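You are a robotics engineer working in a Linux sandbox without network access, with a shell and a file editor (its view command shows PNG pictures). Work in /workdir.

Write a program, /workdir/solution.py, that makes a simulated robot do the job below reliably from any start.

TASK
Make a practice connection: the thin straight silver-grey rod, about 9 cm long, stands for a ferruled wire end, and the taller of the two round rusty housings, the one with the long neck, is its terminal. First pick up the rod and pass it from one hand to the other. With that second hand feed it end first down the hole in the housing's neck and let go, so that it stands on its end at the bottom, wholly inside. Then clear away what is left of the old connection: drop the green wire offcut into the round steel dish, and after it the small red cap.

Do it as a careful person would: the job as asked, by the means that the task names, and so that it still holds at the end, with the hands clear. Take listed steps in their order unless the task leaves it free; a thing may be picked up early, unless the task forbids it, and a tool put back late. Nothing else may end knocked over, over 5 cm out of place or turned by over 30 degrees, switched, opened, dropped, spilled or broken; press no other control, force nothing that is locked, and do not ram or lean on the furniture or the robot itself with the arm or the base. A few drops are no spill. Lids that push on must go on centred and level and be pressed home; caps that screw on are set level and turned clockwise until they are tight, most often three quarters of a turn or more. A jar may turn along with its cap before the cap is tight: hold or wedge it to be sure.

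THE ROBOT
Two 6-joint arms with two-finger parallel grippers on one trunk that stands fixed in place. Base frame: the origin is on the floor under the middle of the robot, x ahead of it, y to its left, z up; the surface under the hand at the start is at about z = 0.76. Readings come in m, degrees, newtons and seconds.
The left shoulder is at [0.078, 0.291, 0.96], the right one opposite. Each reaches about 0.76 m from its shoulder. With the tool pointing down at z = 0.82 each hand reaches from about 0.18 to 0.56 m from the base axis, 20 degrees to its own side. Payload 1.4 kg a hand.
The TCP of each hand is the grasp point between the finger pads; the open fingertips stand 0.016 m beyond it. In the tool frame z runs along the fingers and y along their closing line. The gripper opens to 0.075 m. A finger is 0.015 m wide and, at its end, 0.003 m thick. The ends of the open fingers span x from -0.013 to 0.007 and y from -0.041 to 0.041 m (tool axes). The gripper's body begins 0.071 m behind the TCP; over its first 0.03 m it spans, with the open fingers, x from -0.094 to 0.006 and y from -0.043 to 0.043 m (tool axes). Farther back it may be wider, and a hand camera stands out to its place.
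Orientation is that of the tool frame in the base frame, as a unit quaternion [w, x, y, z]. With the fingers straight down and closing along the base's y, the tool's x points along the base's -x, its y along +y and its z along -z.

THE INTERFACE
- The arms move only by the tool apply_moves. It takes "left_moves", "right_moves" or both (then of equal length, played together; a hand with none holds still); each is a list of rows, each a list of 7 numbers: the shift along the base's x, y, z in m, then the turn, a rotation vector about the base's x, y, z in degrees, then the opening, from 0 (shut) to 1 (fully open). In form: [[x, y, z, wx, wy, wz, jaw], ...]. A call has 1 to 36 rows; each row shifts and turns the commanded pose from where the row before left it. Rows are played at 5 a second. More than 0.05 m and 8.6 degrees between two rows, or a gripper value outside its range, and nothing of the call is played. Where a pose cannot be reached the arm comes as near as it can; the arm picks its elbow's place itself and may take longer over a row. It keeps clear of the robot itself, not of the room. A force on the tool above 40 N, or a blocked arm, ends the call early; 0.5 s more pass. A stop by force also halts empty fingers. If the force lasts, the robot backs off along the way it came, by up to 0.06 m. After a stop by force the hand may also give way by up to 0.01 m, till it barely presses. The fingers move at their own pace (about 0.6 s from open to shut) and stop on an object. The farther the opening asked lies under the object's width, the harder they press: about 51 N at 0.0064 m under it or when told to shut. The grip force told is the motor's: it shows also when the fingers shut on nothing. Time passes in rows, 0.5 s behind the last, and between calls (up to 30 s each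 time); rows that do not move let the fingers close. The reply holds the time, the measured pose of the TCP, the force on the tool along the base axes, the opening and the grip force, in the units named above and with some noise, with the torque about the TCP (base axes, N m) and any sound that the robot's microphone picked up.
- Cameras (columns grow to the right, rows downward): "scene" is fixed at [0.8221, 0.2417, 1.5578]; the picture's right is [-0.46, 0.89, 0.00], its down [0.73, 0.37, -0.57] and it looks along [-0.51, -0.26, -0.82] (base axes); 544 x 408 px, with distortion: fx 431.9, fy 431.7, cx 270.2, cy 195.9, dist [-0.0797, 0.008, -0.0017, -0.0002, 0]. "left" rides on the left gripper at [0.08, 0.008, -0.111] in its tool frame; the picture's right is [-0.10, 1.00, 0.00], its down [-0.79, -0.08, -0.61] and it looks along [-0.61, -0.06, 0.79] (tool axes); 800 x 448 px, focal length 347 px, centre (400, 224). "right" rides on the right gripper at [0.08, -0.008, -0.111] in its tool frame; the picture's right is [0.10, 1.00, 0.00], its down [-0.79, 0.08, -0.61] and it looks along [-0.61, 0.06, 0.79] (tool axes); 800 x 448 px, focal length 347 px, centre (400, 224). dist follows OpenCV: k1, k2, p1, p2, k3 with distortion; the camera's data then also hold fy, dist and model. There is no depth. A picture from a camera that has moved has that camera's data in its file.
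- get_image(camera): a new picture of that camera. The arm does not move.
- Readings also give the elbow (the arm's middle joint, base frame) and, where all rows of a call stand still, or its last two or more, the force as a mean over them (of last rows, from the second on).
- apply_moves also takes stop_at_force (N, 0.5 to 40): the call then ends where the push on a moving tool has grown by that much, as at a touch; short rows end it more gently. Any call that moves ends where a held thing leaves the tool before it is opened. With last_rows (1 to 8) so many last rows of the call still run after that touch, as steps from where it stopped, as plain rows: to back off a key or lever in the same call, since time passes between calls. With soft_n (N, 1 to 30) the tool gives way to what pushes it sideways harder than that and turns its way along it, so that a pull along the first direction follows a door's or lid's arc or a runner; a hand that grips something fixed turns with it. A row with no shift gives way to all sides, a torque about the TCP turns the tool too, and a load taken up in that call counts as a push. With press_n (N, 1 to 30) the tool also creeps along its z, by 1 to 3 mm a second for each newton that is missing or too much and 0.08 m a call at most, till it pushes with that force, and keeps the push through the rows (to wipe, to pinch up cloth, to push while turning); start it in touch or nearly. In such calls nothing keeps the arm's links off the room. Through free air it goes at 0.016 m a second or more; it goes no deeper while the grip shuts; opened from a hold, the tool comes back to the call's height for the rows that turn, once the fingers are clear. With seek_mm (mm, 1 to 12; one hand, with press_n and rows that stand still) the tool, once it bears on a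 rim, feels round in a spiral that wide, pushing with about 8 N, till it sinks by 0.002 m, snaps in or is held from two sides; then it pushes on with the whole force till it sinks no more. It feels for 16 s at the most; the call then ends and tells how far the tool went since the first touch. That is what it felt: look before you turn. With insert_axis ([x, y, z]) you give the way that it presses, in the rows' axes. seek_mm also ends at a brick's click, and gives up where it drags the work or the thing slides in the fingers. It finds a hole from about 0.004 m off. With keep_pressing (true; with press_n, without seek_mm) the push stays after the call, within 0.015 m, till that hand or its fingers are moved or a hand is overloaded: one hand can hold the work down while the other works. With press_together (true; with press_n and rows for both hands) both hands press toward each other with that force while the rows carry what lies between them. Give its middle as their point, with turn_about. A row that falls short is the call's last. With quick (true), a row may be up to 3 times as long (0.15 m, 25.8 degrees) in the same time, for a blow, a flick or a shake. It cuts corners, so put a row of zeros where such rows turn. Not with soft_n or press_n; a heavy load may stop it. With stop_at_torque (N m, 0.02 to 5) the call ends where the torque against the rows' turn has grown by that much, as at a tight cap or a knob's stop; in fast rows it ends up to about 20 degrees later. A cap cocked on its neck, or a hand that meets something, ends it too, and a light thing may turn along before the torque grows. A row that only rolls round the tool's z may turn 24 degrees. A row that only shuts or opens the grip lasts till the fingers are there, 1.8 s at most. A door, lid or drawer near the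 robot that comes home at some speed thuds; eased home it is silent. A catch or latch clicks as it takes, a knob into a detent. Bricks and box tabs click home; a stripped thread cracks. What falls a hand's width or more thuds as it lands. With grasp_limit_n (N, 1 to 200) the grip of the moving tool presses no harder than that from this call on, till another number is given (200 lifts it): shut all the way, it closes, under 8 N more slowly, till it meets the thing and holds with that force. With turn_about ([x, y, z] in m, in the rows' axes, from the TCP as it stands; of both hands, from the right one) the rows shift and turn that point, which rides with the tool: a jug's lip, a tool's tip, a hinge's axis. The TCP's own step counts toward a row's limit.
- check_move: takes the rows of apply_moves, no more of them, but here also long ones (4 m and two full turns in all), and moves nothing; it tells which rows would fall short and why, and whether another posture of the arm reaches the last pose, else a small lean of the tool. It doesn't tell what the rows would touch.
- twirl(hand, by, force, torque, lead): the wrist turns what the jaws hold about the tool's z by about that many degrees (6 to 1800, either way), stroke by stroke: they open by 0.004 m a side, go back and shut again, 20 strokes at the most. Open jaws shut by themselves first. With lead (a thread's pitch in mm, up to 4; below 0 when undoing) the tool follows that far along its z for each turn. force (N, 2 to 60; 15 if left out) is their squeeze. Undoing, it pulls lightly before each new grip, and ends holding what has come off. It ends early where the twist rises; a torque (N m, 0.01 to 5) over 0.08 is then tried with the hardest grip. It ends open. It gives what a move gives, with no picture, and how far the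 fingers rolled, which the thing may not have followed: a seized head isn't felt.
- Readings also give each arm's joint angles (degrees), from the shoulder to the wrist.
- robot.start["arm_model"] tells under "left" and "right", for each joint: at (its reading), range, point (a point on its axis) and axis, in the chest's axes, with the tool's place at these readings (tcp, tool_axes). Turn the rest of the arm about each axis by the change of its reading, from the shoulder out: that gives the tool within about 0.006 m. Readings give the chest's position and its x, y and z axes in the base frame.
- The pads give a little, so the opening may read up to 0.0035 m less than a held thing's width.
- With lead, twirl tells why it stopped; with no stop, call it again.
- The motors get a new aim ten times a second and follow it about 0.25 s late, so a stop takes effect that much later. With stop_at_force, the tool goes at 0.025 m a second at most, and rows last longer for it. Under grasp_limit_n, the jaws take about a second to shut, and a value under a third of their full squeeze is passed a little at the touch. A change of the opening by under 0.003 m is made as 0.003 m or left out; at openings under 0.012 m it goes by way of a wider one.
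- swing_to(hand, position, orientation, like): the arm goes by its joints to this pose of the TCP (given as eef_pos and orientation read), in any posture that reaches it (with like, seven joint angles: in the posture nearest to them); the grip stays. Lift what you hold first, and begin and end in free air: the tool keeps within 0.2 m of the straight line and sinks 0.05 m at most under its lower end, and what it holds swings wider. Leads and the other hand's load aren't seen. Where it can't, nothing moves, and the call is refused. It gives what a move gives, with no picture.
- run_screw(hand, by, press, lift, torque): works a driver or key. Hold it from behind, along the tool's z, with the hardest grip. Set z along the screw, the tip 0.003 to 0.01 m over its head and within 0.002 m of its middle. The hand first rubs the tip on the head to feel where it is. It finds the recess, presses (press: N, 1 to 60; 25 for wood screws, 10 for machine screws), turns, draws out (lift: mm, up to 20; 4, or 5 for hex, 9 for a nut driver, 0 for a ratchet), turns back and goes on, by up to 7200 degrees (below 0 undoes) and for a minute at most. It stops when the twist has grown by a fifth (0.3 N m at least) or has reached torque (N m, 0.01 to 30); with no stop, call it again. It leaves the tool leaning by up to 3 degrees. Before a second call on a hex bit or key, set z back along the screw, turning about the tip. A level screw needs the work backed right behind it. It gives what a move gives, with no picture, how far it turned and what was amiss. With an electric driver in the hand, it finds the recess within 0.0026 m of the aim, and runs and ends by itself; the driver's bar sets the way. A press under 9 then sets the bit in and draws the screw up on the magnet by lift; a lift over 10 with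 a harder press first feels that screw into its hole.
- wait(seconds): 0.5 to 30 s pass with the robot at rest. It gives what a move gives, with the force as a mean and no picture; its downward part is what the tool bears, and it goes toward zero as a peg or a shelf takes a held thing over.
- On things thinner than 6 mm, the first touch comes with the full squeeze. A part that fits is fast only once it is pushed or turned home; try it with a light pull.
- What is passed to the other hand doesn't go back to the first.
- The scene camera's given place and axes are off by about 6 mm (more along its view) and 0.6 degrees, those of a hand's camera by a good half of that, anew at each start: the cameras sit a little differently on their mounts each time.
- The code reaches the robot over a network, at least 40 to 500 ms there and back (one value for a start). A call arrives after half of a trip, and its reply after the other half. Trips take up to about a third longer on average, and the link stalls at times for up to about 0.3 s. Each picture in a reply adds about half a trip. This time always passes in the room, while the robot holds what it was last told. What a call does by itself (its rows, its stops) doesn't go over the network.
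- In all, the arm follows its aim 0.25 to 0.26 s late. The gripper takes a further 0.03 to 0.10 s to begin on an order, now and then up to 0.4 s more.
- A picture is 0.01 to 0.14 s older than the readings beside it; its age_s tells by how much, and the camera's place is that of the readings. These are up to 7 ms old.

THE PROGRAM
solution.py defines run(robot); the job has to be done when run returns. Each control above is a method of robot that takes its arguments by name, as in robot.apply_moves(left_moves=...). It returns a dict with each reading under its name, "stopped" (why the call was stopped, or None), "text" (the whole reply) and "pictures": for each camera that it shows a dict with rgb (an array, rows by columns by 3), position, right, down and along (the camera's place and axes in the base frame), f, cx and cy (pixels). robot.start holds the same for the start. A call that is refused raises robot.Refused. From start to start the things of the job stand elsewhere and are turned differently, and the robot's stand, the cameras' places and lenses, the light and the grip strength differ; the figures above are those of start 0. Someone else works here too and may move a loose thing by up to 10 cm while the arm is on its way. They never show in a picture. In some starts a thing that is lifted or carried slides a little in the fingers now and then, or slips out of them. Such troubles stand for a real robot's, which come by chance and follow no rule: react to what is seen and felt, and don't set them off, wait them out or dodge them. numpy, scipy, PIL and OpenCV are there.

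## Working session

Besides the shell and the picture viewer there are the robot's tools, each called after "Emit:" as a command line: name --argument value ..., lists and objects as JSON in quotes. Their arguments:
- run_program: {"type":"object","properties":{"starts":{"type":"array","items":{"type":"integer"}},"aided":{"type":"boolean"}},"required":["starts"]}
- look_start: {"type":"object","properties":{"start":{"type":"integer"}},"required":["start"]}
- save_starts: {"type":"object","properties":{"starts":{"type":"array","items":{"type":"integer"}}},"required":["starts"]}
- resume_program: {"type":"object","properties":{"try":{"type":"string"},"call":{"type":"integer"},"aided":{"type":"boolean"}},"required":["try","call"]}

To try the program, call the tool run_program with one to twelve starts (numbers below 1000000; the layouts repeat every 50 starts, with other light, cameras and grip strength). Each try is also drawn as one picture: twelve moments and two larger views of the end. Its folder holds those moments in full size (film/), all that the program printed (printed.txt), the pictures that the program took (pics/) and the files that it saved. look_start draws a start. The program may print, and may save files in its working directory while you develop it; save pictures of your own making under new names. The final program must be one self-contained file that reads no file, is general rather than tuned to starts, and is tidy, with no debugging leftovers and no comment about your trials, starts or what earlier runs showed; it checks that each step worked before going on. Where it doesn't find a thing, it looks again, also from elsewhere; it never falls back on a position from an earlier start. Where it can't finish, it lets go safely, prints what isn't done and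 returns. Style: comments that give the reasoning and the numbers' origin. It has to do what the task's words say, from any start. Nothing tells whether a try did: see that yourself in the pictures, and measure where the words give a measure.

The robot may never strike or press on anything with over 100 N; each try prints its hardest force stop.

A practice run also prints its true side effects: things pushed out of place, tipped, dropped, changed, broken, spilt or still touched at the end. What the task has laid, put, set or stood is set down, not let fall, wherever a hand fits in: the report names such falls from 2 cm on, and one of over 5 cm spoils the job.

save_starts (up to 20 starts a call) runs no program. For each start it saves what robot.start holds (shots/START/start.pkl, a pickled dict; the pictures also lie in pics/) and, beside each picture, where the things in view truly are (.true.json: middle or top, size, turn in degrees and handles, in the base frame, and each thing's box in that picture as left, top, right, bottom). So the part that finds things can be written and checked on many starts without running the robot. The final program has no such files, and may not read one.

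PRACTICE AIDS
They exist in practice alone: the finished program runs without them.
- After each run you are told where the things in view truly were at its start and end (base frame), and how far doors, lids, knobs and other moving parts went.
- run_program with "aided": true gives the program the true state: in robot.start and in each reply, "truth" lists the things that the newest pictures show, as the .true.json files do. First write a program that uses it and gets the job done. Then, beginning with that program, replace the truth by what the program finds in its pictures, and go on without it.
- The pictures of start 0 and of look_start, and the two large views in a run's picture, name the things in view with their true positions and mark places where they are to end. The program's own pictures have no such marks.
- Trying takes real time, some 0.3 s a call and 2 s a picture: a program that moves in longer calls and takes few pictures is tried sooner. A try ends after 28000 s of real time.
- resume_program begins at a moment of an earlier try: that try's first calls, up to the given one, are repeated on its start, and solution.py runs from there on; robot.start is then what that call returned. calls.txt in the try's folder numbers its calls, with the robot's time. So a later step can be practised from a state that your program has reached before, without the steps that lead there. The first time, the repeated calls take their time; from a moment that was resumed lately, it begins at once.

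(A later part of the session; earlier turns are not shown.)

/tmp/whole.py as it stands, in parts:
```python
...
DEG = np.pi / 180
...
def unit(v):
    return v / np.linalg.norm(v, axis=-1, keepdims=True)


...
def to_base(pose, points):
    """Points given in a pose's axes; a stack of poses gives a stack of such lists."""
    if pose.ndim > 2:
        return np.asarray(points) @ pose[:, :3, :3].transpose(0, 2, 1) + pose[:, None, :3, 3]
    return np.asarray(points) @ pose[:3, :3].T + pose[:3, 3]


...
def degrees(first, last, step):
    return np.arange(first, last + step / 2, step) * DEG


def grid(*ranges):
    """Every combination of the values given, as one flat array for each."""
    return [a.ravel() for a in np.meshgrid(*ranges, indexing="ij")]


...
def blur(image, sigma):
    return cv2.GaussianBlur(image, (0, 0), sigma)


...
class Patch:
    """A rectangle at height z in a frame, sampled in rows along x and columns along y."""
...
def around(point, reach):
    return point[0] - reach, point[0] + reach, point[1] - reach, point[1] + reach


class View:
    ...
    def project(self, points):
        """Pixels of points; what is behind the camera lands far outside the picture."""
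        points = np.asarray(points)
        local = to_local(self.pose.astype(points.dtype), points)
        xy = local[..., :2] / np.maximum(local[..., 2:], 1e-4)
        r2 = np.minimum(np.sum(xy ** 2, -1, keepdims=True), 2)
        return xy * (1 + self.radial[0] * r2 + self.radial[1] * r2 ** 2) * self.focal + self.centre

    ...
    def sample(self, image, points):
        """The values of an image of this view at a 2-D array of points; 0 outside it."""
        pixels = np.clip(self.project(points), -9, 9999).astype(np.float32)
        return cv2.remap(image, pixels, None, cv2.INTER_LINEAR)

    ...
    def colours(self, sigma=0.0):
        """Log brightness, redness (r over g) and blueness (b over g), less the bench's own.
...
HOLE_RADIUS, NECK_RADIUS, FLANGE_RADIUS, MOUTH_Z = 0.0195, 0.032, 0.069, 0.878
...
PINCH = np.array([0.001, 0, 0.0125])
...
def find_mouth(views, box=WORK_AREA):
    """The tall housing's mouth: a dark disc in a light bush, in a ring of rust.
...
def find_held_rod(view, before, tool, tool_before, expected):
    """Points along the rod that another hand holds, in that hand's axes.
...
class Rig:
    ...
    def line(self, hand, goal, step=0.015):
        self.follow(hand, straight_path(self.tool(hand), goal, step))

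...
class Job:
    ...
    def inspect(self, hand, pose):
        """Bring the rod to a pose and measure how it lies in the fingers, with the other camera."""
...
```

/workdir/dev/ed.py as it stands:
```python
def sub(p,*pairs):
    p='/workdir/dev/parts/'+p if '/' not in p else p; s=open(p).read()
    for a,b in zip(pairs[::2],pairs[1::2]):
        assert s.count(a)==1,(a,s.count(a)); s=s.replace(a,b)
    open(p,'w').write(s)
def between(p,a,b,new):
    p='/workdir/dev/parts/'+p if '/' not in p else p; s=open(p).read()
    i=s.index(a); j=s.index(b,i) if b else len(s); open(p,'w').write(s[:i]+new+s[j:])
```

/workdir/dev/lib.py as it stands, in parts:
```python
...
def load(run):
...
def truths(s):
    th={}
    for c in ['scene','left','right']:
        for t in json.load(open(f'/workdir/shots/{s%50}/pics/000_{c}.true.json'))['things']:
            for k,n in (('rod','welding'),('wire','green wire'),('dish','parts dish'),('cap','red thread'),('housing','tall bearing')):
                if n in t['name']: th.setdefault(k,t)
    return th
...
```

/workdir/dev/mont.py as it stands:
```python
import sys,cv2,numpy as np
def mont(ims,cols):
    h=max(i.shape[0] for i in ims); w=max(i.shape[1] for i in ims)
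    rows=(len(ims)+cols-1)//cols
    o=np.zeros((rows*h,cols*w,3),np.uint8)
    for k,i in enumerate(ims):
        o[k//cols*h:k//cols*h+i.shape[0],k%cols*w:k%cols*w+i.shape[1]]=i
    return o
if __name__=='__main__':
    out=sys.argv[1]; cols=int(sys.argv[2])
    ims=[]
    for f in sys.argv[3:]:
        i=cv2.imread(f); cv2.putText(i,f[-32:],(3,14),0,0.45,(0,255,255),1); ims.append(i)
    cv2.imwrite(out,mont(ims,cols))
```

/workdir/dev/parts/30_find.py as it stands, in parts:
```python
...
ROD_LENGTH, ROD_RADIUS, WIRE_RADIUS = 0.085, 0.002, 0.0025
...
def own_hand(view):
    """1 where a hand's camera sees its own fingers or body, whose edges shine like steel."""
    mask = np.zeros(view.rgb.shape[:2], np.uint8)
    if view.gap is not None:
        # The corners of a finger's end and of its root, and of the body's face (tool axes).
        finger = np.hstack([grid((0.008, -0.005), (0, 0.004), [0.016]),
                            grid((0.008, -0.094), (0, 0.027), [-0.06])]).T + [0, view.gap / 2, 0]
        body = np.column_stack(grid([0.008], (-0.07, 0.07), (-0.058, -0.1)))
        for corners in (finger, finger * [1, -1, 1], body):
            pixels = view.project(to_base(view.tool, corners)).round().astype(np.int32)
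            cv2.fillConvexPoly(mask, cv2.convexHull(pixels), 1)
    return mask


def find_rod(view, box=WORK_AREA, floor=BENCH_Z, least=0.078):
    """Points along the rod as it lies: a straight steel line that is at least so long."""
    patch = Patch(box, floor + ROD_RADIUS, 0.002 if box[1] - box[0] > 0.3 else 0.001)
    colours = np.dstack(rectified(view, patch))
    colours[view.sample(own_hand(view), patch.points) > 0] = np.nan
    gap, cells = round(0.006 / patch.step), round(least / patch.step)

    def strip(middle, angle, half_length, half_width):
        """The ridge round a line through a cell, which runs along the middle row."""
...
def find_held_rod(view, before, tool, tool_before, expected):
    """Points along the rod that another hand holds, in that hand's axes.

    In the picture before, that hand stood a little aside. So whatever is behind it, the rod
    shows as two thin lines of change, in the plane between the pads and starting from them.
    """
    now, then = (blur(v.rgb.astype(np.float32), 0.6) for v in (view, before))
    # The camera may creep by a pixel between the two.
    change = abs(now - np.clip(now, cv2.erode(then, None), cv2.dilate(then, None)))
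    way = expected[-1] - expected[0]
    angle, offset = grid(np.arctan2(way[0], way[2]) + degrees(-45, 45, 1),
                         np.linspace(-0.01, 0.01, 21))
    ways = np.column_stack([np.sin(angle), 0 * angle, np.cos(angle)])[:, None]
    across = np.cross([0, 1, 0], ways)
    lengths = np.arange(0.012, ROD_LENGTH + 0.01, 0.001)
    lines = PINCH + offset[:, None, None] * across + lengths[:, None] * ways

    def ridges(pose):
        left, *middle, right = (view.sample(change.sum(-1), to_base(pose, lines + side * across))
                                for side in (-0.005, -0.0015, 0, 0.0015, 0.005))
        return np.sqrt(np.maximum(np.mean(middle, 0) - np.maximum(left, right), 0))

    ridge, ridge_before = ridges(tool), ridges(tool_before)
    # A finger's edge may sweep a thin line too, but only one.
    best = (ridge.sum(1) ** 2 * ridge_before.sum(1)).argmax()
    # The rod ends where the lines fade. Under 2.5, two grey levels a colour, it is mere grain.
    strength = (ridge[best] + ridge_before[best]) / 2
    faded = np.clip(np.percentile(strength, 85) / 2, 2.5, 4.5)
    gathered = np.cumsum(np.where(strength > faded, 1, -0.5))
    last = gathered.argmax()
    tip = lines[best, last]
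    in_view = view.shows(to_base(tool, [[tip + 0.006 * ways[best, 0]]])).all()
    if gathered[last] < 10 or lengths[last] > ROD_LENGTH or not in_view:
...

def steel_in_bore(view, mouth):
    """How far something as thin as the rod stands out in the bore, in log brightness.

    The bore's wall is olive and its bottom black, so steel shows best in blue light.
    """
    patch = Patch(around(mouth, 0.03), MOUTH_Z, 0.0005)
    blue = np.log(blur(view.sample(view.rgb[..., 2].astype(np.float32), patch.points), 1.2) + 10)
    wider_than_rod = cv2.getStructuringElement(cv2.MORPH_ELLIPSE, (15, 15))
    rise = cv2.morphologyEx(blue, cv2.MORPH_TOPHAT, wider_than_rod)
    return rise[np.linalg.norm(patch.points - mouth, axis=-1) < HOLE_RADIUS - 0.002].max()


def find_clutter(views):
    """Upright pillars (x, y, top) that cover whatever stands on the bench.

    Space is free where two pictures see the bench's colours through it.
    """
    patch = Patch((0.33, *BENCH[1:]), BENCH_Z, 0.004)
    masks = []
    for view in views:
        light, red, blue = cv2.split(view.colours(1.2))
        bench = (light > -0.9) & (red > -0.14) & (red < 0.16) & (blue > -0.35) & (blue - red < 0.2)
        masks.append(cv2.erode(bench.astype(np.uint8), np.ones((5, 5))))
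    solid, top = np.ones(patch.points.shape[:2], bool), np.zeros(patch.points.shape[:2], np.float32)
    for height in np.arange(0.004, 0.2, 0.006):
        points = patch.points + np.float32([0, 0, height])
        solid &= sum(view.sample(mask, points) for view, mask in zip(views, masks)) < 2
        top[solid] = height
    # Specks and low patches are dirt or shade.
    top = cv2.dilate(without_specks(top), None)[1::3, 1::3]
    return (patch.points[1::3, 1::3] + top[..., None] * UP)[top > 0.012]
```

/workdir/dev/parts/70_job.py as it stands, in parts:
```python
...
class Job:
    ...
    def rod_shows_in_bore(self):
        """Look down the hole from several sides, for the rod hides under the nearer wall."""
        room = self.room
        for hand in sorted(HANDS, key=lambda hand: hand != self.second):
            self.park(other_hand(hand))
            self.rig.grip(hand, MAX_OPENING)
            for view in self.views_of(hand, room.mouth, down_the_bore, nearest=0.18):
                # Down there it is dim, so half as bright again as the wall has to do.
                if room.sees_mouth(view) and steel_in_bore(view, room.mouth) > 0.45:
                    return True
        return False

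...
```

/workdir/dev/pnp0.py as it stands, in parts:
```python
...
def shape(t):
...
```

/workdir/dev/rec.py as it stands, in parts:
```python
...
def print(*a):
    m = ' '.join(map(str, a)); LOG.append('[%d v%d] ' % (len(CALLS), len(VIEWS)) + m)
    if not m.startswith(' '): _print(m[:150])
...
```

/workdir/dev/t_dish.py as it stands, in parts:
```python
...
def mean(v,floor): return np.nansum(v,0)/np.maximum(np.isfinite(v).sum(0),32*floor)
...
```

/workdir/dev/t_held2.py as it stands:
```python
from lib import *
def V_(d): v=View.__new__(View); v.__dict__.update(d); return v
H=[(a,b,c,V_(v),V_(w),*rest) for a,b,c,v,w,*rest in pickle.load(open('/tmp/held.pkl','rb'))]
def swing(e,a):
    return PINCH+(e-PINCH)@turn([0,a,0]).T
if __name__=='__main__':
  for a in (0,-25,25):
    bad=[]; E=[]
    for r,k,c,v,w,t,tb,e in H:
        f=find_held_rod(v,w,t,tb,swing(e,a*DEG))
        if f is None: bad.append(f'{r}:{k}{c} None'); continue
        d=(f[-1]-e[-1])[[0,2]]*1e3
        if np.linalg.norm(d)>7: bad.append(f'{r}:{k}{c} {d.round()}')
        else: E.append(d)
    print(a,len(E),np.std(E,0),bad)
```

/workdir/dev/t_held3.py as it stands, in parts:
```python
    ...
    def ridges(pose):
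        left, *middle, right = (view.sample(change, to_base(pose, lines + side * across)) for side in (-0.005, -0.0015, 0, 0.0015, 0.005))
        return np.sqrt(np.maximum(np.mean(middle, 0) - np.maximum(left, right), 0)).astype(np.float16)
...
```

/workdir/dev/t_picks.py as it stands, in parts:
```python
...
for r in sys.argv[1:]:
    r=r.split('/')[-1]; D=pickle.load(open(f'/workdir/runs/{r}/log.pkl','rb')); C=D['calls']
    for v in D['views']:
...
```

View /workdir/view/v.png

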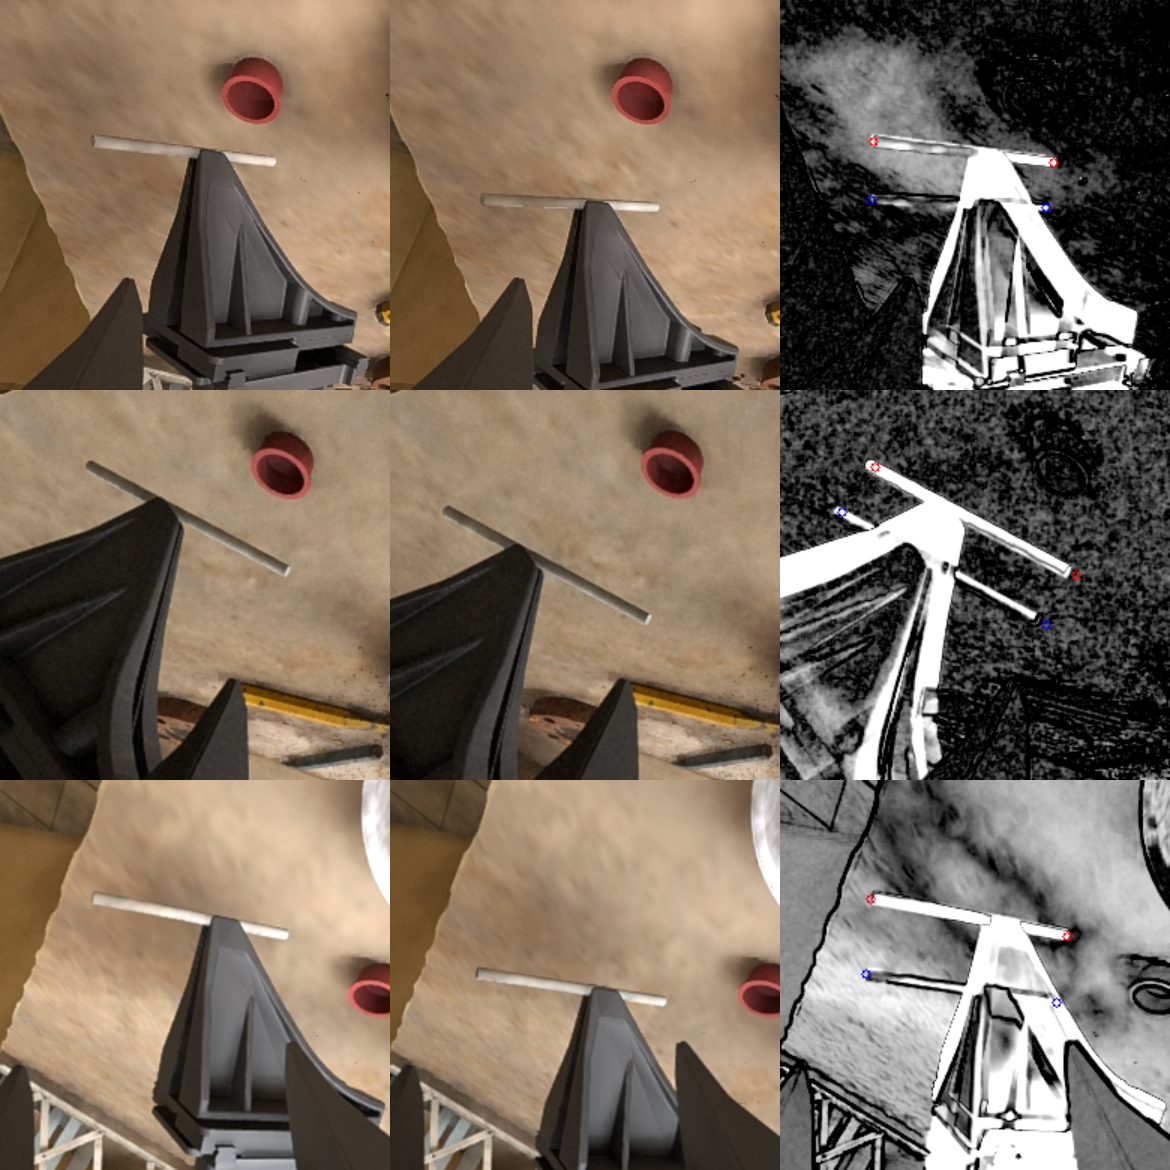

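```bash
cd /workdir/dev; rm /tmp/held3.pkl; cp -r parts parts_ctx6; python3 - <<'EOF'
from ed import sub
f='30_find.py'
import inspect,ed
print(inspect.getsource(ed))
EOF
grep -n "own_hand" parts/*.py *.py; sed -n 1,120p parts/20_survey.py
```

```text
def sub(p,*pairs):
    p='/workdir/dev/parts/'+p if '/' not in p else p; s=open(p).read()
    for a,b in zip(pairs[::2],pairs[1::2]):
        assert s.count(a)==1,(a,s.count(a)); s=s.replace(a,b)
    open(p,'w').write(s)
def between(p,a,b,new):
    p='/workdir/dev/parts/'+p if '/' not in p else p; s=open(p).read()
    i=s.index(a); j=s.index(b,i) if b else len(s); open(p,'w').write(s[:i]+new+s[j:])

parts/30_find.py:178:def own_hand(view):
parts/30_find.py:196:    colours[view.sample(own_hand(view), patch.points) > 0] = np.nan


# ---------------------------------------------------------------- pictures

def blur(image, sigma):
    return cv2.GaussianBlur(image, (0, 0), sigma)


def blur_within(image, mask, sigma):
    return blur(image * mask, sigma) / (blur(mask, sigma) + 1e-6)


class Patch:
    """A rectangle at height z in a frame, sampled in rows along x and columns along y."""

    def __init__(self, box, z, step, frame=np.eye(4)):
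        self.step, self.frame, self.corner = step, frame, np.array([box[0], box[2], z])
        shape = round((box[1] - box[0]) / step), round((box[3] - box[2]) / step)
        self.points = self.place(np.moveaxis(np.indices(shape), 0, -1)).astype(np.float32)

    def place(self, cells):
        cells = np.asarray(cells, float)
        local = self.corner + self.step * np.concatenate([cells, 0 * cells[..., :1]], -1)
        return to_base(self.frame, local)


def around(point, reach):
    return point[0] - reach, point[0] + reach, point[1] - reach, point[1] + reach


class View:
    """One picture with its lens and the best estimate of where it was taken."""

    def __init__(self, camera, picture, reading=None, gap=None):
        # A hand's picture comes with its arm's reading and its jaws' opening.
        self.camera, self.reading, self.gap = camera, reading, gap
        self.rgb = np.asarray(picture["rgb"])
        self.focal = np.array([picture["f"], picture.get("fy", picture["f"])], np.float32)
        # Array indices count from the middle of the first pixel.
        self.centre = np.array([picture["cx"], picture["cy"]], np.float32) - 0.5
        self.radial = [float(k) for k in picture.get("dist", (0, 0))[:2]]
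        axes = np.column_stack([picture["right"], picture["down"], picture["along"]])
        self.given = make_pose(Rotation.from_matrix(axes).as_matrix(), picture["position"])
        self.pose = self.given
        self.tool = None
        self.bench_colour = None

    def project(self, points):
        """Pixels of points; what is behind the camera lands far outside the picture."""
        points = np.asarray(points)
        local = to_local(self.pose.astype(points.dtype), points)
        xy = local[..., :2] / np.maximum(local[..., 2:], 1e-4)
        r2 = np.minimum(np.sum(xy ** 2, -1, keepdims=True), 2)
        return xy * (1 + self.radial[0] * r2 + self.radial[1] * r2 ** 2) * self.focal + self.centre

    def rays(self, pixels):
        bent = (np.asarray(pixels, float) - self.centre) / self.focal
        xy = bent
        for _ in range(5):
            r2 = np.sum(xy ** 2, -1, keepdims=True)
            xy = bent / (1 + self.radial[0] * r2 + self.radial[1] * r2 ** 2)
        return unit(np.concatenate([xy, np.ones_like(r2)], -1) @ self.pose[:3, :3].T)

    def on_level(self, pixels, z):
        rays, eye = self.rays(pixels), self.pose[:3, 3]
        return eye + rays * ((z - eye[2]) / np.minimum(rays[..., 2:], -1e-6))

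    def sample(self, image, points):
        """The values of an image of this view at a 2-D array of points; 0 outside it."""
        pixels = np.clip(self.project(points), -9, 9999).astype(np.float32)
        return cv2.remap(image, pixels, None, cv2.INTER_LINEAR)

    def shows(self, points):
        return self.sample(np.ones(self.rgb.shape[:2], np.float32), points) > 0.99

    def coarseness(self, points):
        """The length on a level surface that one pixel covers, along the line of sight."""
        sight = points - self.pose[:3, 3].astype(np.float32)
        return np.sum(sight ** 2, -1) / np.maximum(-sight[..., 2], 1e-4) / self.focal[0]

    def colours(self, sigma=0.0):
        """Log brightness, redness (r over g) and blueness (b over g), less the bench's own.

        Measured against the bench, they do not depend on exposure or colour cast.
        """
        rgb = self.rgb.astype(np.float32)
        r, g, b = cv2.split(np.log((blur(rgb, sigma) if sigma else rgb) + 4))
        values = cv2.merge([(r + g + b) / 3, r - g, b - g])
        return values if self.bench_colour is None else values - self.bench_colour

    def learn_bench_colour(self):
        """The bench is the one large light and warm surface in the middle of the room."""
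        points = Patch(BENCH, BENCH_Z, 0.005).points[20:]
        values = self.sample(self.colours(1.0), points).reshape(-1, 3)
        # A log brightness of 4.2 is grey level 63; what is out of view reads 0.
        warm = (values[:, 0] > 4.2) & (values[:, 1] - values[:, 2] > 0.12)
        values = values[warm if warm.sum() >= 50 else values[:, 0] > 0]
        beige = [5, 0.15, -0.2]
        self.bench_colour = np.float32(np.median(values, axis=0) if len(values) else beige)

    def bare_bench(self):
        """1 where the picture has the bench's colours, in light or soft shade."""
        light, red, blue = cv2.split(self.colours(1.2))
        bare = (light > -0.55) & (abs(red) < 0.16) & (blue > -0.35) & (blue - red < 0.24)
        bare &= self.rgb.min(-1) < 235
        return cv2.erode(bare.astype(np.uint8), np.ones((7, 7)), borderValue=0).astype(np.float32)


# ---------------------------------------------------------------- self-calibration

class Survey:
    """Finds where the cameras and fingers truly are, from the mottling of the bench.

    The readings are off by degrees, but mostly through constant joint offsets, sag and
    play. Spots of the bench that are matched between pictures must meet in its plane;
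    a bundle adjustment picks the arm errors, camera mounts and a small slack for each
    picture that make them do so.
    """

    # Expected value and spread of an arm's errors, from fits of this model to this type of arm.
```

```bash
cd /workdir/dev; python3 - <<'EOF'
from ed import sub, between
f='30_find.py'
between(f,'def own_hand(view):','def find_rod(','''def silhouette(view, tool, gap):
    """1 where a picture shows the fingers or body of a hand, whose edges look like a rod."""
    # The corners of a finger's end and of its root, and of the body (tool axes).
    finger = np.hstack([grid((0.008, -0.005), (0, 0.004), [0.016]),
                        grid((0.008, -0.094), (0, 0.027), [-0.06])]).T + [0, gap / 2, 0]
    body = np.column_stack(grid((0.008, -0.094), (-0.07, 0.07), (-0.058, -0.1)))
    mask = np.zeros(view.rgb.shape[:2], np.uint8)
    for corners in (finger, finger * [1, -1, 1], body):
        pixels = view.project(to_base(tool, corners)).clip(-9999, 9999).round().astype(np.int32)
        cv2.fillConvexPoly(mask, cv2.convexHull(pixels), 1)
    return mask


''')
sub(f,'''    colours[view.sample(own_hand(view), patch.points) > 0] = np.nan
''','''    if view.gap is not None:
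        colours[view.sample(silhouette(view, view.tool, view.gap), patch.points) > 0] = np.nan
''','''    # The camera may creep by a pixel between the two.
    change = abs(now - np.clip(now, cv2.erode(then, None), cv2.dilate(then, None)))
''','''    # Exposure and shade change over wide areas, and the camera may creep by a pixel.
    then += cv2.medianBlur(np.clip(now - then + 128.5, 0, 255).astype(np.uint8), 41) - 128.0
    change = abs(now - np.clip(now, cv2.erode(then, None), cv2.dilate(then, None))).sum(-1)
    for pose in (tool, tool_before):
        change[cv2.dilate(silhouette(view, pose, 2 * ROD_RADIUS), np.ones((5, 5))) > 0] = 255
''','view.sample(change.sum(-1), to_base','view.sample(change, to_base','''    # A finger's edge may sweep a thin line too, but only one.
''','')
EOF
time python3 t_held2.py
```

```text
0 122 [1.943 1.37 ] ['s/014_start21:21p [8. 1.]', 's/014_start31:33p [7. 1.]']
-25 122 [1.943 1.37 ] ['s/014_start21:21p [8. 1.]', 's/014_start31:33p [7. 1.]']
25 122 [1.943 1.37 ] ['s/014_start21:21p [8. 1.]', 's/014_start31:33p [7. 1.]']
real	1m9.449s
user	0m59.404s
sys	0m7.947s
```

```bash
cd /workdir/dev; cat > t_held4.py <<'EOF'
from t_held2 import *
for a in (-65,65):
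    none=0; bad=[]
    for r,k,c,v,w,t,tb,e in H:
        f=find_held_rod(v,w,t,tb,swing(e,a*DEG))
        if f is None: none+=1; continue
        d=(f[-1]-e[-1])[[0,2]]*1e3
        bad.append(f'{r}:{k}{c} {d.round()} {np.linalg.norm(f[-1]-PINCH)*1e3:.0f}')
    print(a,none,bad)
EOF
python3 t_held4.py; python3 t_rod.py 2>&1 | tail -12
```

```text
-65 31 ['ns/010_start1:18p [-25.   2.] 29', 'ns/010_start1:22h [-28. -36.] 28', 's/010_start11:22h [-29. -37.] 27', 's/010_start13:22h [-33. -36.] 25', 'ns/010_start2:22h [-31. -33.] 27', 'ns/010_start3:18p [-11.   3.] 39', 'ns/010_start3:22h [-31. -30.] 31', 'ns/010_start5:18p [ 26. -14.] 25', 'ns/010_start5:28h [-27. -35.] 30', 'ns/010_start6:28h [-26. -38.] 27', 'ns/010_start9:18p [-24.   3.] 30', 'ns/010_start9:22h [-37. -28.] 27', 's/011_start10:18p [-18.   4.] 37', 's/011_start10:22h [-32. -39.] 25', 's/011_start11:22h [-29. -37.] 26', 's/011_start12:22h [-29. -35.] 28', 's/011_start14:18p [-27.   4.] 27', 's/011_start14:22h [-27. -37.] 27', 's/011_start15:22h [-25. -38.] 28', 's/011_start16:22h [-32. -34.] 27', 's/011_start18:22h [-36. -34.] 24', 'ns/011_start4:18p [-15.   4.] 39', 'ns/011_start4:22h [-28. -33.] 29', 'ns/011_start5:22h [-27. -38.] 27', 'ns/011_start6:22h [-27. -38.] 26', 'ns/011_start7:22h [-26. -39.] 28', 'ns/011_start8:18p [-14.   3.] 40', 'ns/011_start8:22h [-30. -35.] 29', '/012_start117:22h [-27. -30.] 31', '012_start1421:22h [-27. -35.] 29', '/012_start219:18p [-14.   3.] 39', '/012_start219:22h [-27. -35.] 29', '012_start2522:22h [-29. -37.] 27', '/012_start320:18p [-25.   4.] 30', '/012_start320:22h [-25. -40.] 27', '012_start3623:18p [-19.   3.] 34', '012_start3623:22h [-26. -36.] 29', '12_start47724:22h [-26. -41.] 25', '12_start58825:22h [-28. -40.] 25', '12_start69926:18p [-13.   3.] 39', '12_start69926:22h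 [-26. -35.] 28', '2_start701027:18p [-19.   3.] 34', '2_start701027:22h [-22. -34.] 31', '2_start811128:18p [-31.  -3.] 24', '2_start811128:22h [-28. -31.] 31', '2_start921229:18p [-20.   3.] 35', '2_start921229:22h [-26. -39.] 26', 's/013_start30:22p [-20.   3.] 31', 's/013_start30:33p [-51. -19.] 24', 's/013_start32:18p [-16.   4.] 38', 's/013_start32:22h [-31. -33.] 28', 's/013_start33:31p [-15.   3.] 37', 's/013_start33:35h [-37. -33.] 24', 's/013_start35:21p [-14.   3.] 39', 's/013_start35:28p [-40. -15.] 30', 's/013_start36:21p [-29.   1.] 30', 's/013_start36:25h [-35. -28.] 30', 's/013_start37:25h [-31. -34.] 27', 's/014_start21:21p [-23.   1.] 32', 's/014_start22:18p [-18.   4.] 36', 's/014_start22:22h [-25. -33.] 32', 's/014_start23:21p [-24.   3.] 30', 's/014_start23:37p [-45. -20.] 27', 's/014_start24:22p [-15.   4.] 39', 's/014_start25:21p [-17.   3.] 37', 's/014_start25:25h [-28. -37.] 28', 's/014_start26:18p [-15.   3.] 38', 's/014_start26:22h [-28. -35.] 27', 's/014_start31:30p [-21.   3.] 34', 's/014_start31:33p [-23.   3.] 33', 's/014_start31:41p [-40. -13.] 30', 's/014_start34:28p [-42. -18.] 26', 's/014_start39:18p [-11.   3.] 41', 's/014_start39:22h [-26. -31.] 34', '015_start1039:18p [-13.   3.] 41', '015_start1039:22h [-27. -37.] 28', '/015_start105:18p [ 23. -21.] 23', '/015_start105:22h [-29. -33.] 31', '015_start1129:18p [-14.   4.] 34', '015_start1129:22h [-27. -40.] 26', '015_start1228:18p [-20.   0.] 36', '015_start1228:22h [-32. -37.] 25', '/015_start218:18p [-20.   3.] 35', '/015_start218:22h [-35. -31.] 28', '/015_start311:22h [-27. -39.] 25', '/015_start534:18p [-22.   2.] 33', '/015_start534:22h [-25. -30.] 34', '/015_start606:18p [-29.   1.] 24', '/015_start606:22h [-29. -41.] 22', '/015_start724:29h [-26. -41.] 25', '/015_start801:18p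 [-16.   2.] 37', '/015_start801:22h [-26. -32.] 33', '/015_start937:22h [-31. -35.] 26']
65 23 ['ns/010_start1:18p [-25.  -3.] 29', 'ns/010_start1:22h [-24. -39.] 27', 's/010_start11:18p [-22.  -2.] 33', 's/010_start11:22h [-27. -42.] 25', 's/010_start13:18p [-23.  -2.] 31', 's/010_start13:22h [-30. -39.] 25', 'ns/010_start2:18p [-21.  -2.] 33', 'ns/010_start2:22h [-28. -38.] 25', 'ns/010_start3:18p [-17.  -3.] 34', 'ns/010_start3:22h [-30. -37.] 26', 'ns/010_start5:24p [20. -5.] 35', 'ns/010_start6:18p [-19.  -3.] 34', 'ns/010_start6:28h [-24. -43.] 23', 'ns/010_start9:18p [-22.  -2.] 31', 'ns/010_start9:22h [-34. -33.] 26', 's/011_start10:18p [-22.  -1.] 33', 's/011_start10:22h [-29. -42.] 24', 's/011_start11:18p [-22.  -2.] 32', 's/011_start11:22h [-26. -42.] 24', 's/011_start12:18p [-23.  -2.] 32', 's/011_start12:22h [-26. -40.] 26', 's/011_start14:18p [-24.  -1.] 30', 's/011_start14:22h [-24. -41.] 25', 's/011_start15:18p [-24.  -1.] 30', 's/011_start15:22h [-23. -44.] 25', 's/011_start16:22h [-28. -38.] 27', 's/011_start18:18p [-22.  -2.] 33', 's/011_start18:22h [-34. -37.] 23', 'ns/011_start4:18p [-22.  -2.] 32', 'ns/011_start4:22h [-28. -40.] 24', 'ns/011_start5:22h [-26. -44.] 24', 'ns/011_start6:18p [-23.  -4.] 31', 'ns/011_start6:22h [-24. -44.] 23', 'ns/011_start7:18p [-19.  -3.] 34', 'ns/011_start7:22h [-24. -46.] 23', 'ns/011_start8:18p [-20.  -3.] 34', 'ns/011_start8:22h [-28. -41.] 25', '/012_start117:18p [-21.  -3.] 34', '/012_start117:22h [-27. -37.] 26', '012_start1421:18p [-22.  -2.] 33', '012_start1421:22h [-26. -42.] 25', '/012_start219:18p [-20.  -2.] 34', '/012_start219:22h [-26. -41.] 25', '012_start2522:18p [-20.  -2.] 34', '012_start2522:22h [-26. -41.] 26', '/012_start320:18p [-23.  -1.] 32', '/012_start320:22h [-23. -46.] 23', '012_start3623:18p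 [-21.  -2.] 32', '012_start3623:22h [-23. -43.] 25', '12_start47724:22h [-23. -44.] 24', '12_start58825:18p [-16.  -1.] 33', '12_start58825:22h [-24. -42.] 26', '12_start69926:18p [-18.  -2.] 34', '12_start69926:22h [-25. -42.] 24', '2_start701027:18p [-21.  -2.] 32', '2_start701027:22h [-22. -43.] 24', '2_start811128:22h [-29. -41.] 24', '2_start921229:18p [-22.  -2.] 33', '2_start921229:22h [-22. -43.] 25', 's/013_start30:22p [-28.  -1.] 23', 's/013_start30:33p [-32. -43.] 31', 's/013_start31:30p [-20.  -1.] 31', 's/013_start32:18p [-22.  -1.] 33', 's/013_start32:22h [-20. -27.] 39', 's/013_start33:31p [-19.  -2.] 33', 's/013_start33:35h [-33. -35.] 25', 's/013_start35:21p [-23.  -2.] 30', 's/013_start36:25h [-34. -34.] 25', 's/013_start37:25h [-29. -38.] 25', 's/014_start21:21p [-25.  -4.] 29', 's/014_start22:18p [-22.  -1.] 32', 's/014_start22:22h [-25. -42.] 25', 's/014_start23:21p [-25.  -2.] 28', 's/014_start24:26h [-29. -39.] 25', 's/014_start25:21p [-22.  -1.] 32', 's/014_start25:25h [-24. -40.] 27', 's/014_start26:18p [-19.  -2.] 34', 's/014_start26:22h [-25. -40.] 25', 's/014_start31:30p [-24.  -3.] 31', 's/014_start31:33p [-24.  -2.] 31', 's/014_start38:21p [-23.  -2.] 32', 's/014_start39:22h [-27. -41.] 25', '015_start1039:18p [-21.  -3.] 34', '015_start1039:22h [-26. -42.] 25', '015_start1129:18p [-16.  -1.] 32', '015_start1129:22h [-23. -44.] 25', '015_start1228:18p [-27.  -7.] 27', '/015_start218:18p [-21.  -3.] 34', '/015_start218:22h [-33. -37.] 25', '/015_start311:22h [-24. -42.] 25', '/015_start419:18p [-23.  -1.] 31', '/015_start534:18p [-20.  -3.] 34', '/015_start534:22h [-27. -41.] 24', '/015_start606:18p [-23.  -4.] 30', '/015_start606:22h [-22. -39.] 28', '/015_start724:19p [-19.  -1.] 30', '/015_start724:25p [-20.  -3.] 34', '/015_start724:29h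 [-22. -44.] 25', '/015_start801:18p [-21.  -2.] 32', '/015_start937:18p [-21.  -2.] 32', '/015_start937:22h [-28. -39.] 25']
```

```bash
cd /workdir/dev; python3 - <<'EOF'
from ed import sub
sub('30_find.py','degrees(-45, 45, 1),','degrees(-75, 75, 1),')
EOF
sed -i 's/for a in (0,-25,25)/for a in (0,-60,60)/' t_held2.py; time python3 t_held2.py; tail -30 t_rod.py
```

```text
0 122 [1.943 1.37 ] ['s/014_start21:21p [8. 1.]', 's/014_start31:33p [7. 1.]']
-60 122 [1.943 1.37 ] ['s/014_start21:21p [8. 1.]', 's/014_start31:33p [7. 1.]']
60 122 [1.943 1.37 ] ['s/014_start21:21p [8. 1.]', 's/014_start31:33p [7. 1.]']
import sys; sys.path.insert(0,'/workdir/dev')
from lib import *
from multiprocessing import Pool
def one(r):
    r=r.split('/')[-1]; D=load(r); rod=None; out=[]; j=0; calls=[(0,0,D['start'])]+D['calls']; n=[0,0,0]
    for i,v in enumerate(D['V'][:96]):
        while j<=v.call:
            for t in calls[j][2].get('truth') or []:
                if 'welding' in t['name']: rod=t
            j+=1
        if i<2 or not(i<13 or 'locate' in v.tag or 'pick' in v.tag): continue
        if 'pick' in v.tag and 'connect' not in v.tag: continue
        c=np.array(rod['centre']); lies=c[2]<.765; a=rod['yaw']*DEG; way=np.array([np.cos(a),np.sin(a),0])
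        if 'pick' in v.tag: f=find_rod(v,around(c,.08),least=.078 if 'views_of' in v.tag else .04)
        else: f=find_rod(v)
        if f is None:
            if lies and 'pick' in v.tag: out.append(f'{i}:pickmiss')
            n[0]+=int(lies)
        else:
            e=f.mean(0)-c; al=e@way; ac=np.linalg.norm((e-al*way)[:2])
            if not lies or ac>.012 or abs(al)>.025: out.append(f'{i}{v.camera[0]}:FALSE {f.mean(0)[:2].round(2)}'); n[2]+=1
            else:
                n[1]+=1
                if 'views_of < pick' in v.tag and abs(al)>.0035: out.append(f'{i}:along {al*1e3:.0f}')
    return f'{r} miss/ok/false {n} '+' '.join(out)
with Pool(2) as p:
    for l in p.map(one,sys.argv[1:]): print(l)
real	1m47.396s
user	1m32.059s
sys	0m16.694s
```

```bash
cd /workdir/dev; time python3 t_rod.py ../runs/014_start38 ../runs/014_start34 ../runs/014_start31 ../runs/014_start24 ../runs/013_start34 ../runs/011_start16
cat > t_bore2.py <<'EOF'
from lib import *
out=[]
for r in sorted(glob.glob('/workdir/runs/01[0-9]_*')):
    if not os.path.exists(r+'/log.pkl'): continue
    run=os.path.basename(r); D=load(run); s=int(run.split('start')[1]); m0=np.array([*truths(s)['housing']['centre'][:2],MOUTH_Z])
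    fed=False
    for i,v in enumerate(D['V']):
        if v.camera=='scene' or i<2: continue
        if not ('rod_shows' in v.tag or v.tag.startswith('feed') or i<20): continue
        m=find_mouth([v],around(m0,.05))
        if m is None: continue
        ang=np.degrees(np.arccos(unit(v.pose[:3,3]-m)[2]))
        kind='final' if 'rod_shows' in v.tag else 'half' if v.tag.startswith('feed') else 'null'
        if kind=='null' and ang>50: continue
        im=v.sample(v.rgb.astype(np.float32),Patch(around(m,0.03),MOUTH_Z,0.0005).points)
        out.append((run,i,kind,ang,np.linalg.norm(v.pose[:3,3]-m),im))
pickle.dump(out,open('/tmp/bore.pkl','wb')); print(len(out))
from collections import Counter; print(Counter(o[2] for o in out))
EOF
time python3 t_bore2.py
```

```text
014_start38 miss/ok/false [39, 29, 3] 23s:FALSE [ 0.52 -0.08] 29r:FALSE [ 0.52 -0.08] 31l:FALSE [ 0.5  -0.07] 79:pickmiss 80:pickmiss 81:pickmiss 92:pickmiss 93:pickmiss 94:pickmiss
014_start34 miss/ok/false [6, 14, 0] 
014_start31 miss/ok/false [15, 11, 2] 26:along -6 35s:FALSE [ 0.53 -0.07] 38r:FALSE [ 0.53 -0.04]
014_start24 miss/ok/false [7, 10, 0] 
013_start34 miss/ok/false [65, 29, 0] 38:pickmiss 39:pickmiss 40:pickmiss
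011_start16 miss/ok/false [8, 6, 0] 
197
Counter({'final': 109, 'half': 54, 'null': 34})
real	2m23.148s
user	3m45.677s
sys	0m24.428s

real	1m19.892s
user	1m16.986s
sys	0m2.110s
```

```bash
cd /workdir/dev; python3 - <<'EOF'
from lib import *
for r,ids in (('014_start38',(23,29,31,79,92)),('014_start31',(35,38))):
    D=pickle.load(open(f'/workdir/runs/{r}/log.pkl','rb')); calls=[(0,0,D['start'])]+D['calls']
    for i in ids:
        c=D['views'][i]['call']; rod=None
        for j in range(c+1):
            for t in calls[j][2].get('truth') or []:
                if 'welding' in t['name']: rod=t; jj=j
        print(r,i,c,jj,rod['centre'],rod['yaw'],rod.get('size'))
B=pickle.load(open('/tmp/bore.pkl','rb'))
rr=np.linalg.norm(np.moveaxis(np.indices((120,120)),0,-1)-60,axis=-1)*.0005
k=cv2.getStructuringElement(cv2.MORPH_ELLIPSE, (15, 15))
def scores(im):
    blue=np.log(blur(im[...,2],1.2)+10)
    top=cv2.morphologyEx(blue,cv2.MORPH_TOPHAT,k)[rr<HOLE_RADIUS-.002].max()
    g=np.log(blur(im.mean(-1),1.2)+10); g2=np.where(rr<HOLE_RADIUS-.002,g,g.min())
    bh=cv2.morphologyEx(g2,cv2.MORPH_BLACKHAT,k)[rr<HOLE_RADIUS-.004].max()
    return top,bh
tiles=[]
for run,i,kind,ang,d,im in B:
    t,b=scores(im)
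    if kind=='final' and t<0.6 or kind=='null':
        x=np.ascontiguousarray((255*(im[12:-12,12:-12][::-1,::-1,::-1]/255.)**0.5).astype(np.uint8)); x=cv2.resize(x,(128,128))
        cv2.putText(x,f'{run[1:3]}_{run[9:]} {i}{kind[0]}',(1,10),0,.36,(255,0,0),1); cv2.putText(x,f'{ang:.0f} {t:.2f} {b:.2f}',(1,124),0,.4,(255,0,0),1); tiles.append(x)
print(len(tiles))
while len(tiles)%11: tiles.append(0*tiles[0])
cv2.imwrite('/workdir/view/v.png',np.vstack([np.hstack(tiles[i:i+11]) for i in range(0,len(tiles),11)]))
EOF
```

```text
014_start38 23 97 91 [0.448, -0.06, 0.907] -91.0 [0.085, 0.004, 0.004]
014_start38 29 116 91 [0.448, -0.06, 0.907] -91.0 [0.085, 0.004, 0.004]
014_start38 31 125 91 [0.448, -0.06, 0.907] -91.0 [0.085, 0.004, 0.004]
014_start38 79 294 294 [0.526, -0.076, 0.762] -179.0 [0.085, 0.004, 0.004]
014_start38 92 336 336 [0.526, -0.076, 0.762] -179.0 [0.085, 0.004, 0.004]
014_start31 35 156 150 [0.507, 0.008, 0.928] -91.0 [0.085, 0.004, 0.004]
014_start31 38 167 150 [0.507, 0.008, 0.928] -91.0 [0.085, 0.004, 0.004]
100
```

View /workdir/view/v.png

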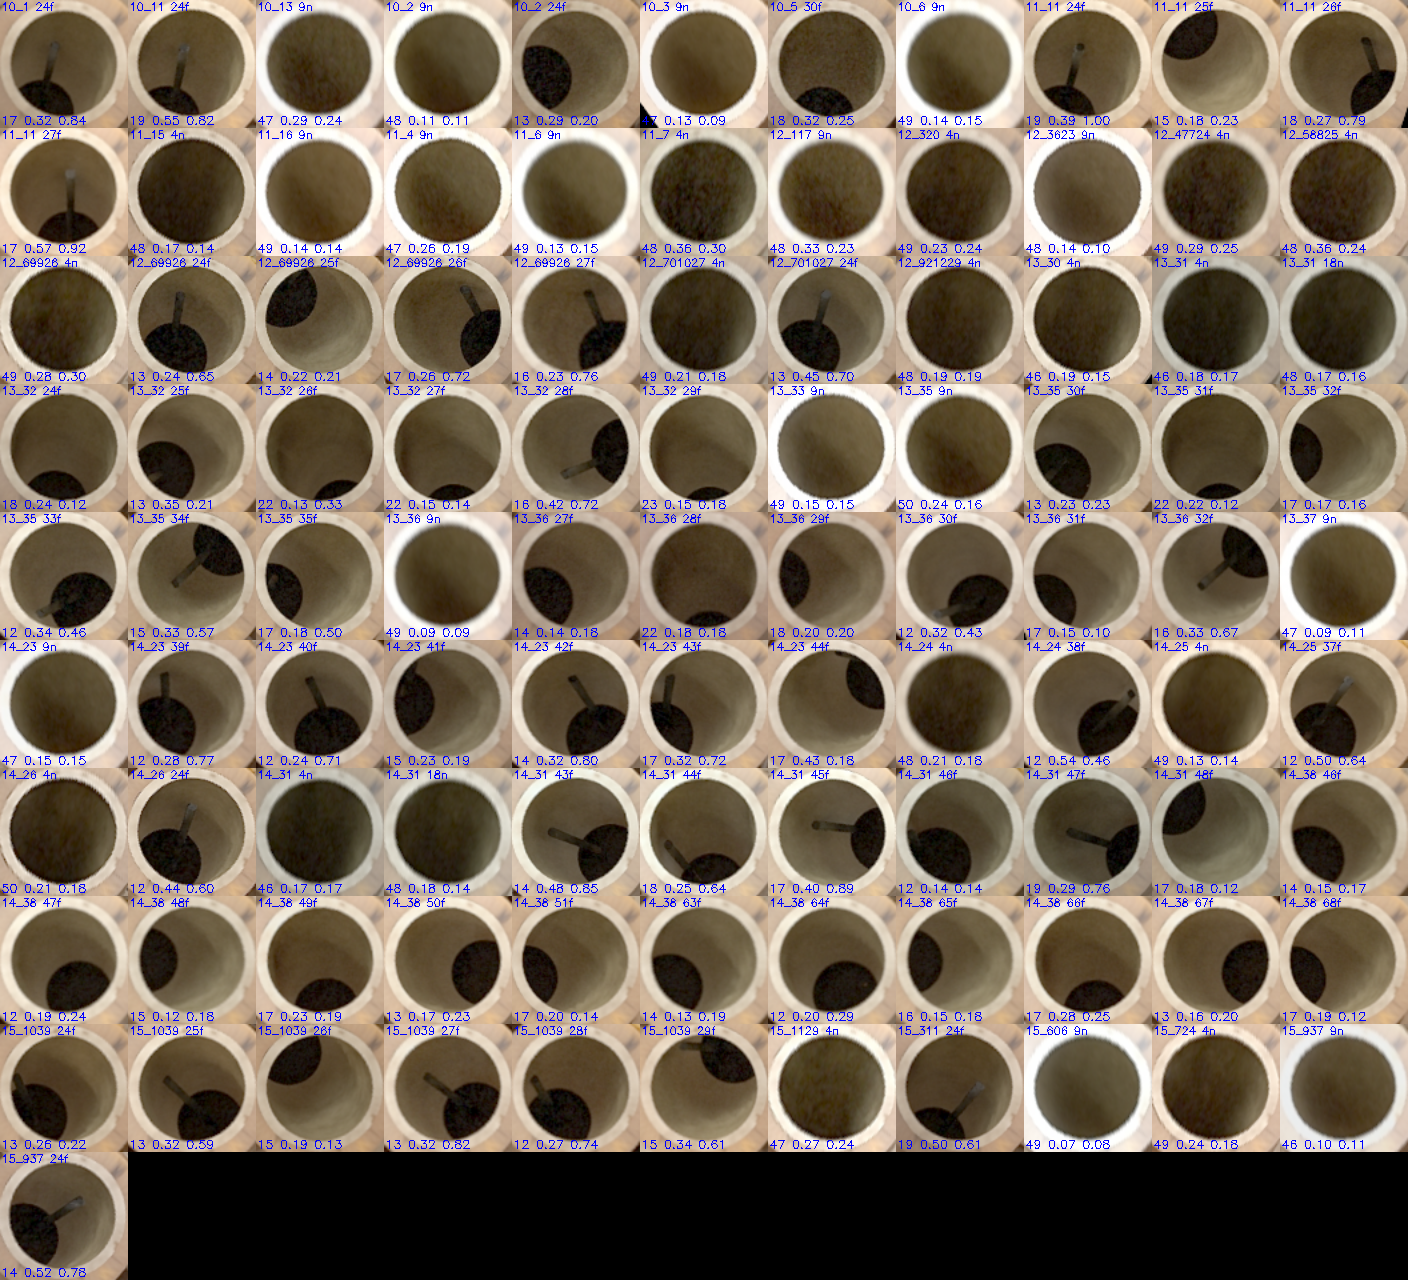

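```bash
cd /workdir/dev; python3 - <<'EOF'
from ed import sub, between
between('30_find.py','def steel_in_bore(','def find_clutter(','''def steel_in_bore(view, mouth):
    """How far something as thin as the rod stands out in the bore, in log brightness.

    Where it is lit it shows best in blue, against the olive wall; in shade it is a dark line.
    """
    patch = Patch(around(mouth, 0.03), MOUTH_Z, 0.0005)
    colours = blur(view.sample(view.rgb.astype(np.float32), patch.points), 1.2) + 10
    bore = np.linalg.norm(patch.points - mouth, axis=-1) < HOLE_RADIUS - 0.002
    wider_than_rod = cv2.getStructuringElement(cv2.MORPH_ELLIPSE, (15, 15))
    lighter = cv2.morphologyEx(np.log(colours[..., 2]), cv2.MORPH_TOPHAT, wider_than_rod)
    # With the bush blacked out, a sliver of the dark bottom beside it is no line.
    darker = cv2.morphologyEx(np.log(colours.mean(-1)) * bore, cv2.MORPH_BLACKHAT, wider_than_rod)
    inner = cv2.erode(bore.astype(np.uint8), None, iterations=4) > 0
    return max(lighter[bore].max(), darker[inner].max())


''')
sub('70_job.py','''                # Down there it is dim, so half as bright again as the wall has to do.
''','''                # Down there it is dim, so a contrast of three to two has to do.
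''')
EOF
python3 - <<'EOF'
from lib import *
B=pickle.load(open('/tmp/bore.pkl','rb'))
class Fake:
    def __init__(s,im): s.rgb=im
    def sample(s,image,points): return image
R={}
for run,i,kind,ang,d,im in B:
    R.setdefault(kind if '014_start38'!=run else 'empty'+kind,[]).append((round(float(steel_in_bore(Fake(im),np.array([.56,0,MOUTH_Z]))),2),run,i))
for k,v in R.items(): print(k,sorted(x[0] for x in v))
first={}
for s,run,i in R['final']: first.setdefault(run,[]).append(s)
print({k:v for k,v in first.items() if v[0]<.5})
EOF
```

```text
half [0.88, 0.95, 1.04, 1.22, 1.25, 1.55, 1.59, 1.59, 1.61, 1.63, 1.64, 1.66, 1.66, 1.67, 1.68, 1.69, 1.7, 1.71, 1.71, 1.72, 1.72, 1.73, 1.74, 1.74, 1.76, 1.76, 1.76, 1.76, 1.76, 1.77, 1.78, 1.78, 1.78, 1.78, 1.78, 1.78, 1.8, 1.8, 1.81, 1.82, 1.82, 1.82, 1.83, 1.83, 1.84, 1.84, 1.85, 1.87, 1.87, 1.9, 1.93, 1.94, 1.94, 1.99]
final [0.14, 0.15, 0.15, 0.16, 0.17, 0.18, 0.18, 0.18, 0.19, 0.2, 0.22, 0.22, 0.23, 0.23, 0.23, 0.24, 0.26, 0.29, 0.32, 0.33, 0.35, 0.37, 0.43, 0.43, 0.5, 0.54, 0.57, 0.59, 0.6, 0.6, 0.61, 0.64, 0.64, 0.64, 0.64, 0.65, 0.66, 0.67, 0.67, 0.68, 0.7, 0.7, 0.71, 0.71, 0.71, 0.72, 0.72, 0.72, 0.74, 0.75, 0.75, 0.76, 0.76, 0.77, 0.77, 0.78, 0.78, 0.79, 0.8, 0.8, 0.82, 0.82, 0.83, 0.84, 0.84, 0.84, 0.85, 0.87, 0.89, 0.9, 0.9, 0.91, 0.92, 0.93, 0.94, 0.96, 0.99, 1.0, 1.03, 1.05, 1.09, 1.09, 1.11, 1.18, 1.21, 1.34, 1.35, 1.36, 1.42, 1.46, 1.5, 1.54, 1.65, 1.65, 1.69, 1.77, 2.13]
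null [0.08, 0.09, 0.11, 0.11, 0.11, 0.13, 0.14, 0.14, 0.14, 0.15, 0.15, 0.15, 0.15, 0.17, 0.17, 0.17, 0.18, 0.18, 0.19, 0.19, 0.21, 0.21, 0.21, 0.24, 0.24, 0.24, 0.26, 0.27, 0.29, 0.29, 0.3, 0.33, 0.36, 0.36]
emptyfinal [0.17, 0.18, 0.18, 0.19, 0.19, 0.2, 0.2, 0.23, 0.23, 0.23, 0.24, 0.28]
{'010_start2': [0.29], '010_start5': [0.32, 0.64], '013_start32': [0.24, 0.35, 0.33, 0.15, 0.72, 0.16], '013_start35': [0.23, 0.22, 0.17, 0.37, 0.57, 0.5], '013_start36': [0.18, 0.18, 0.2, 0.43, 0.15, 0.67], '015_start1039': [0.26, 0.59, 0.19, 0.82, 0.7, 0.6]}
```

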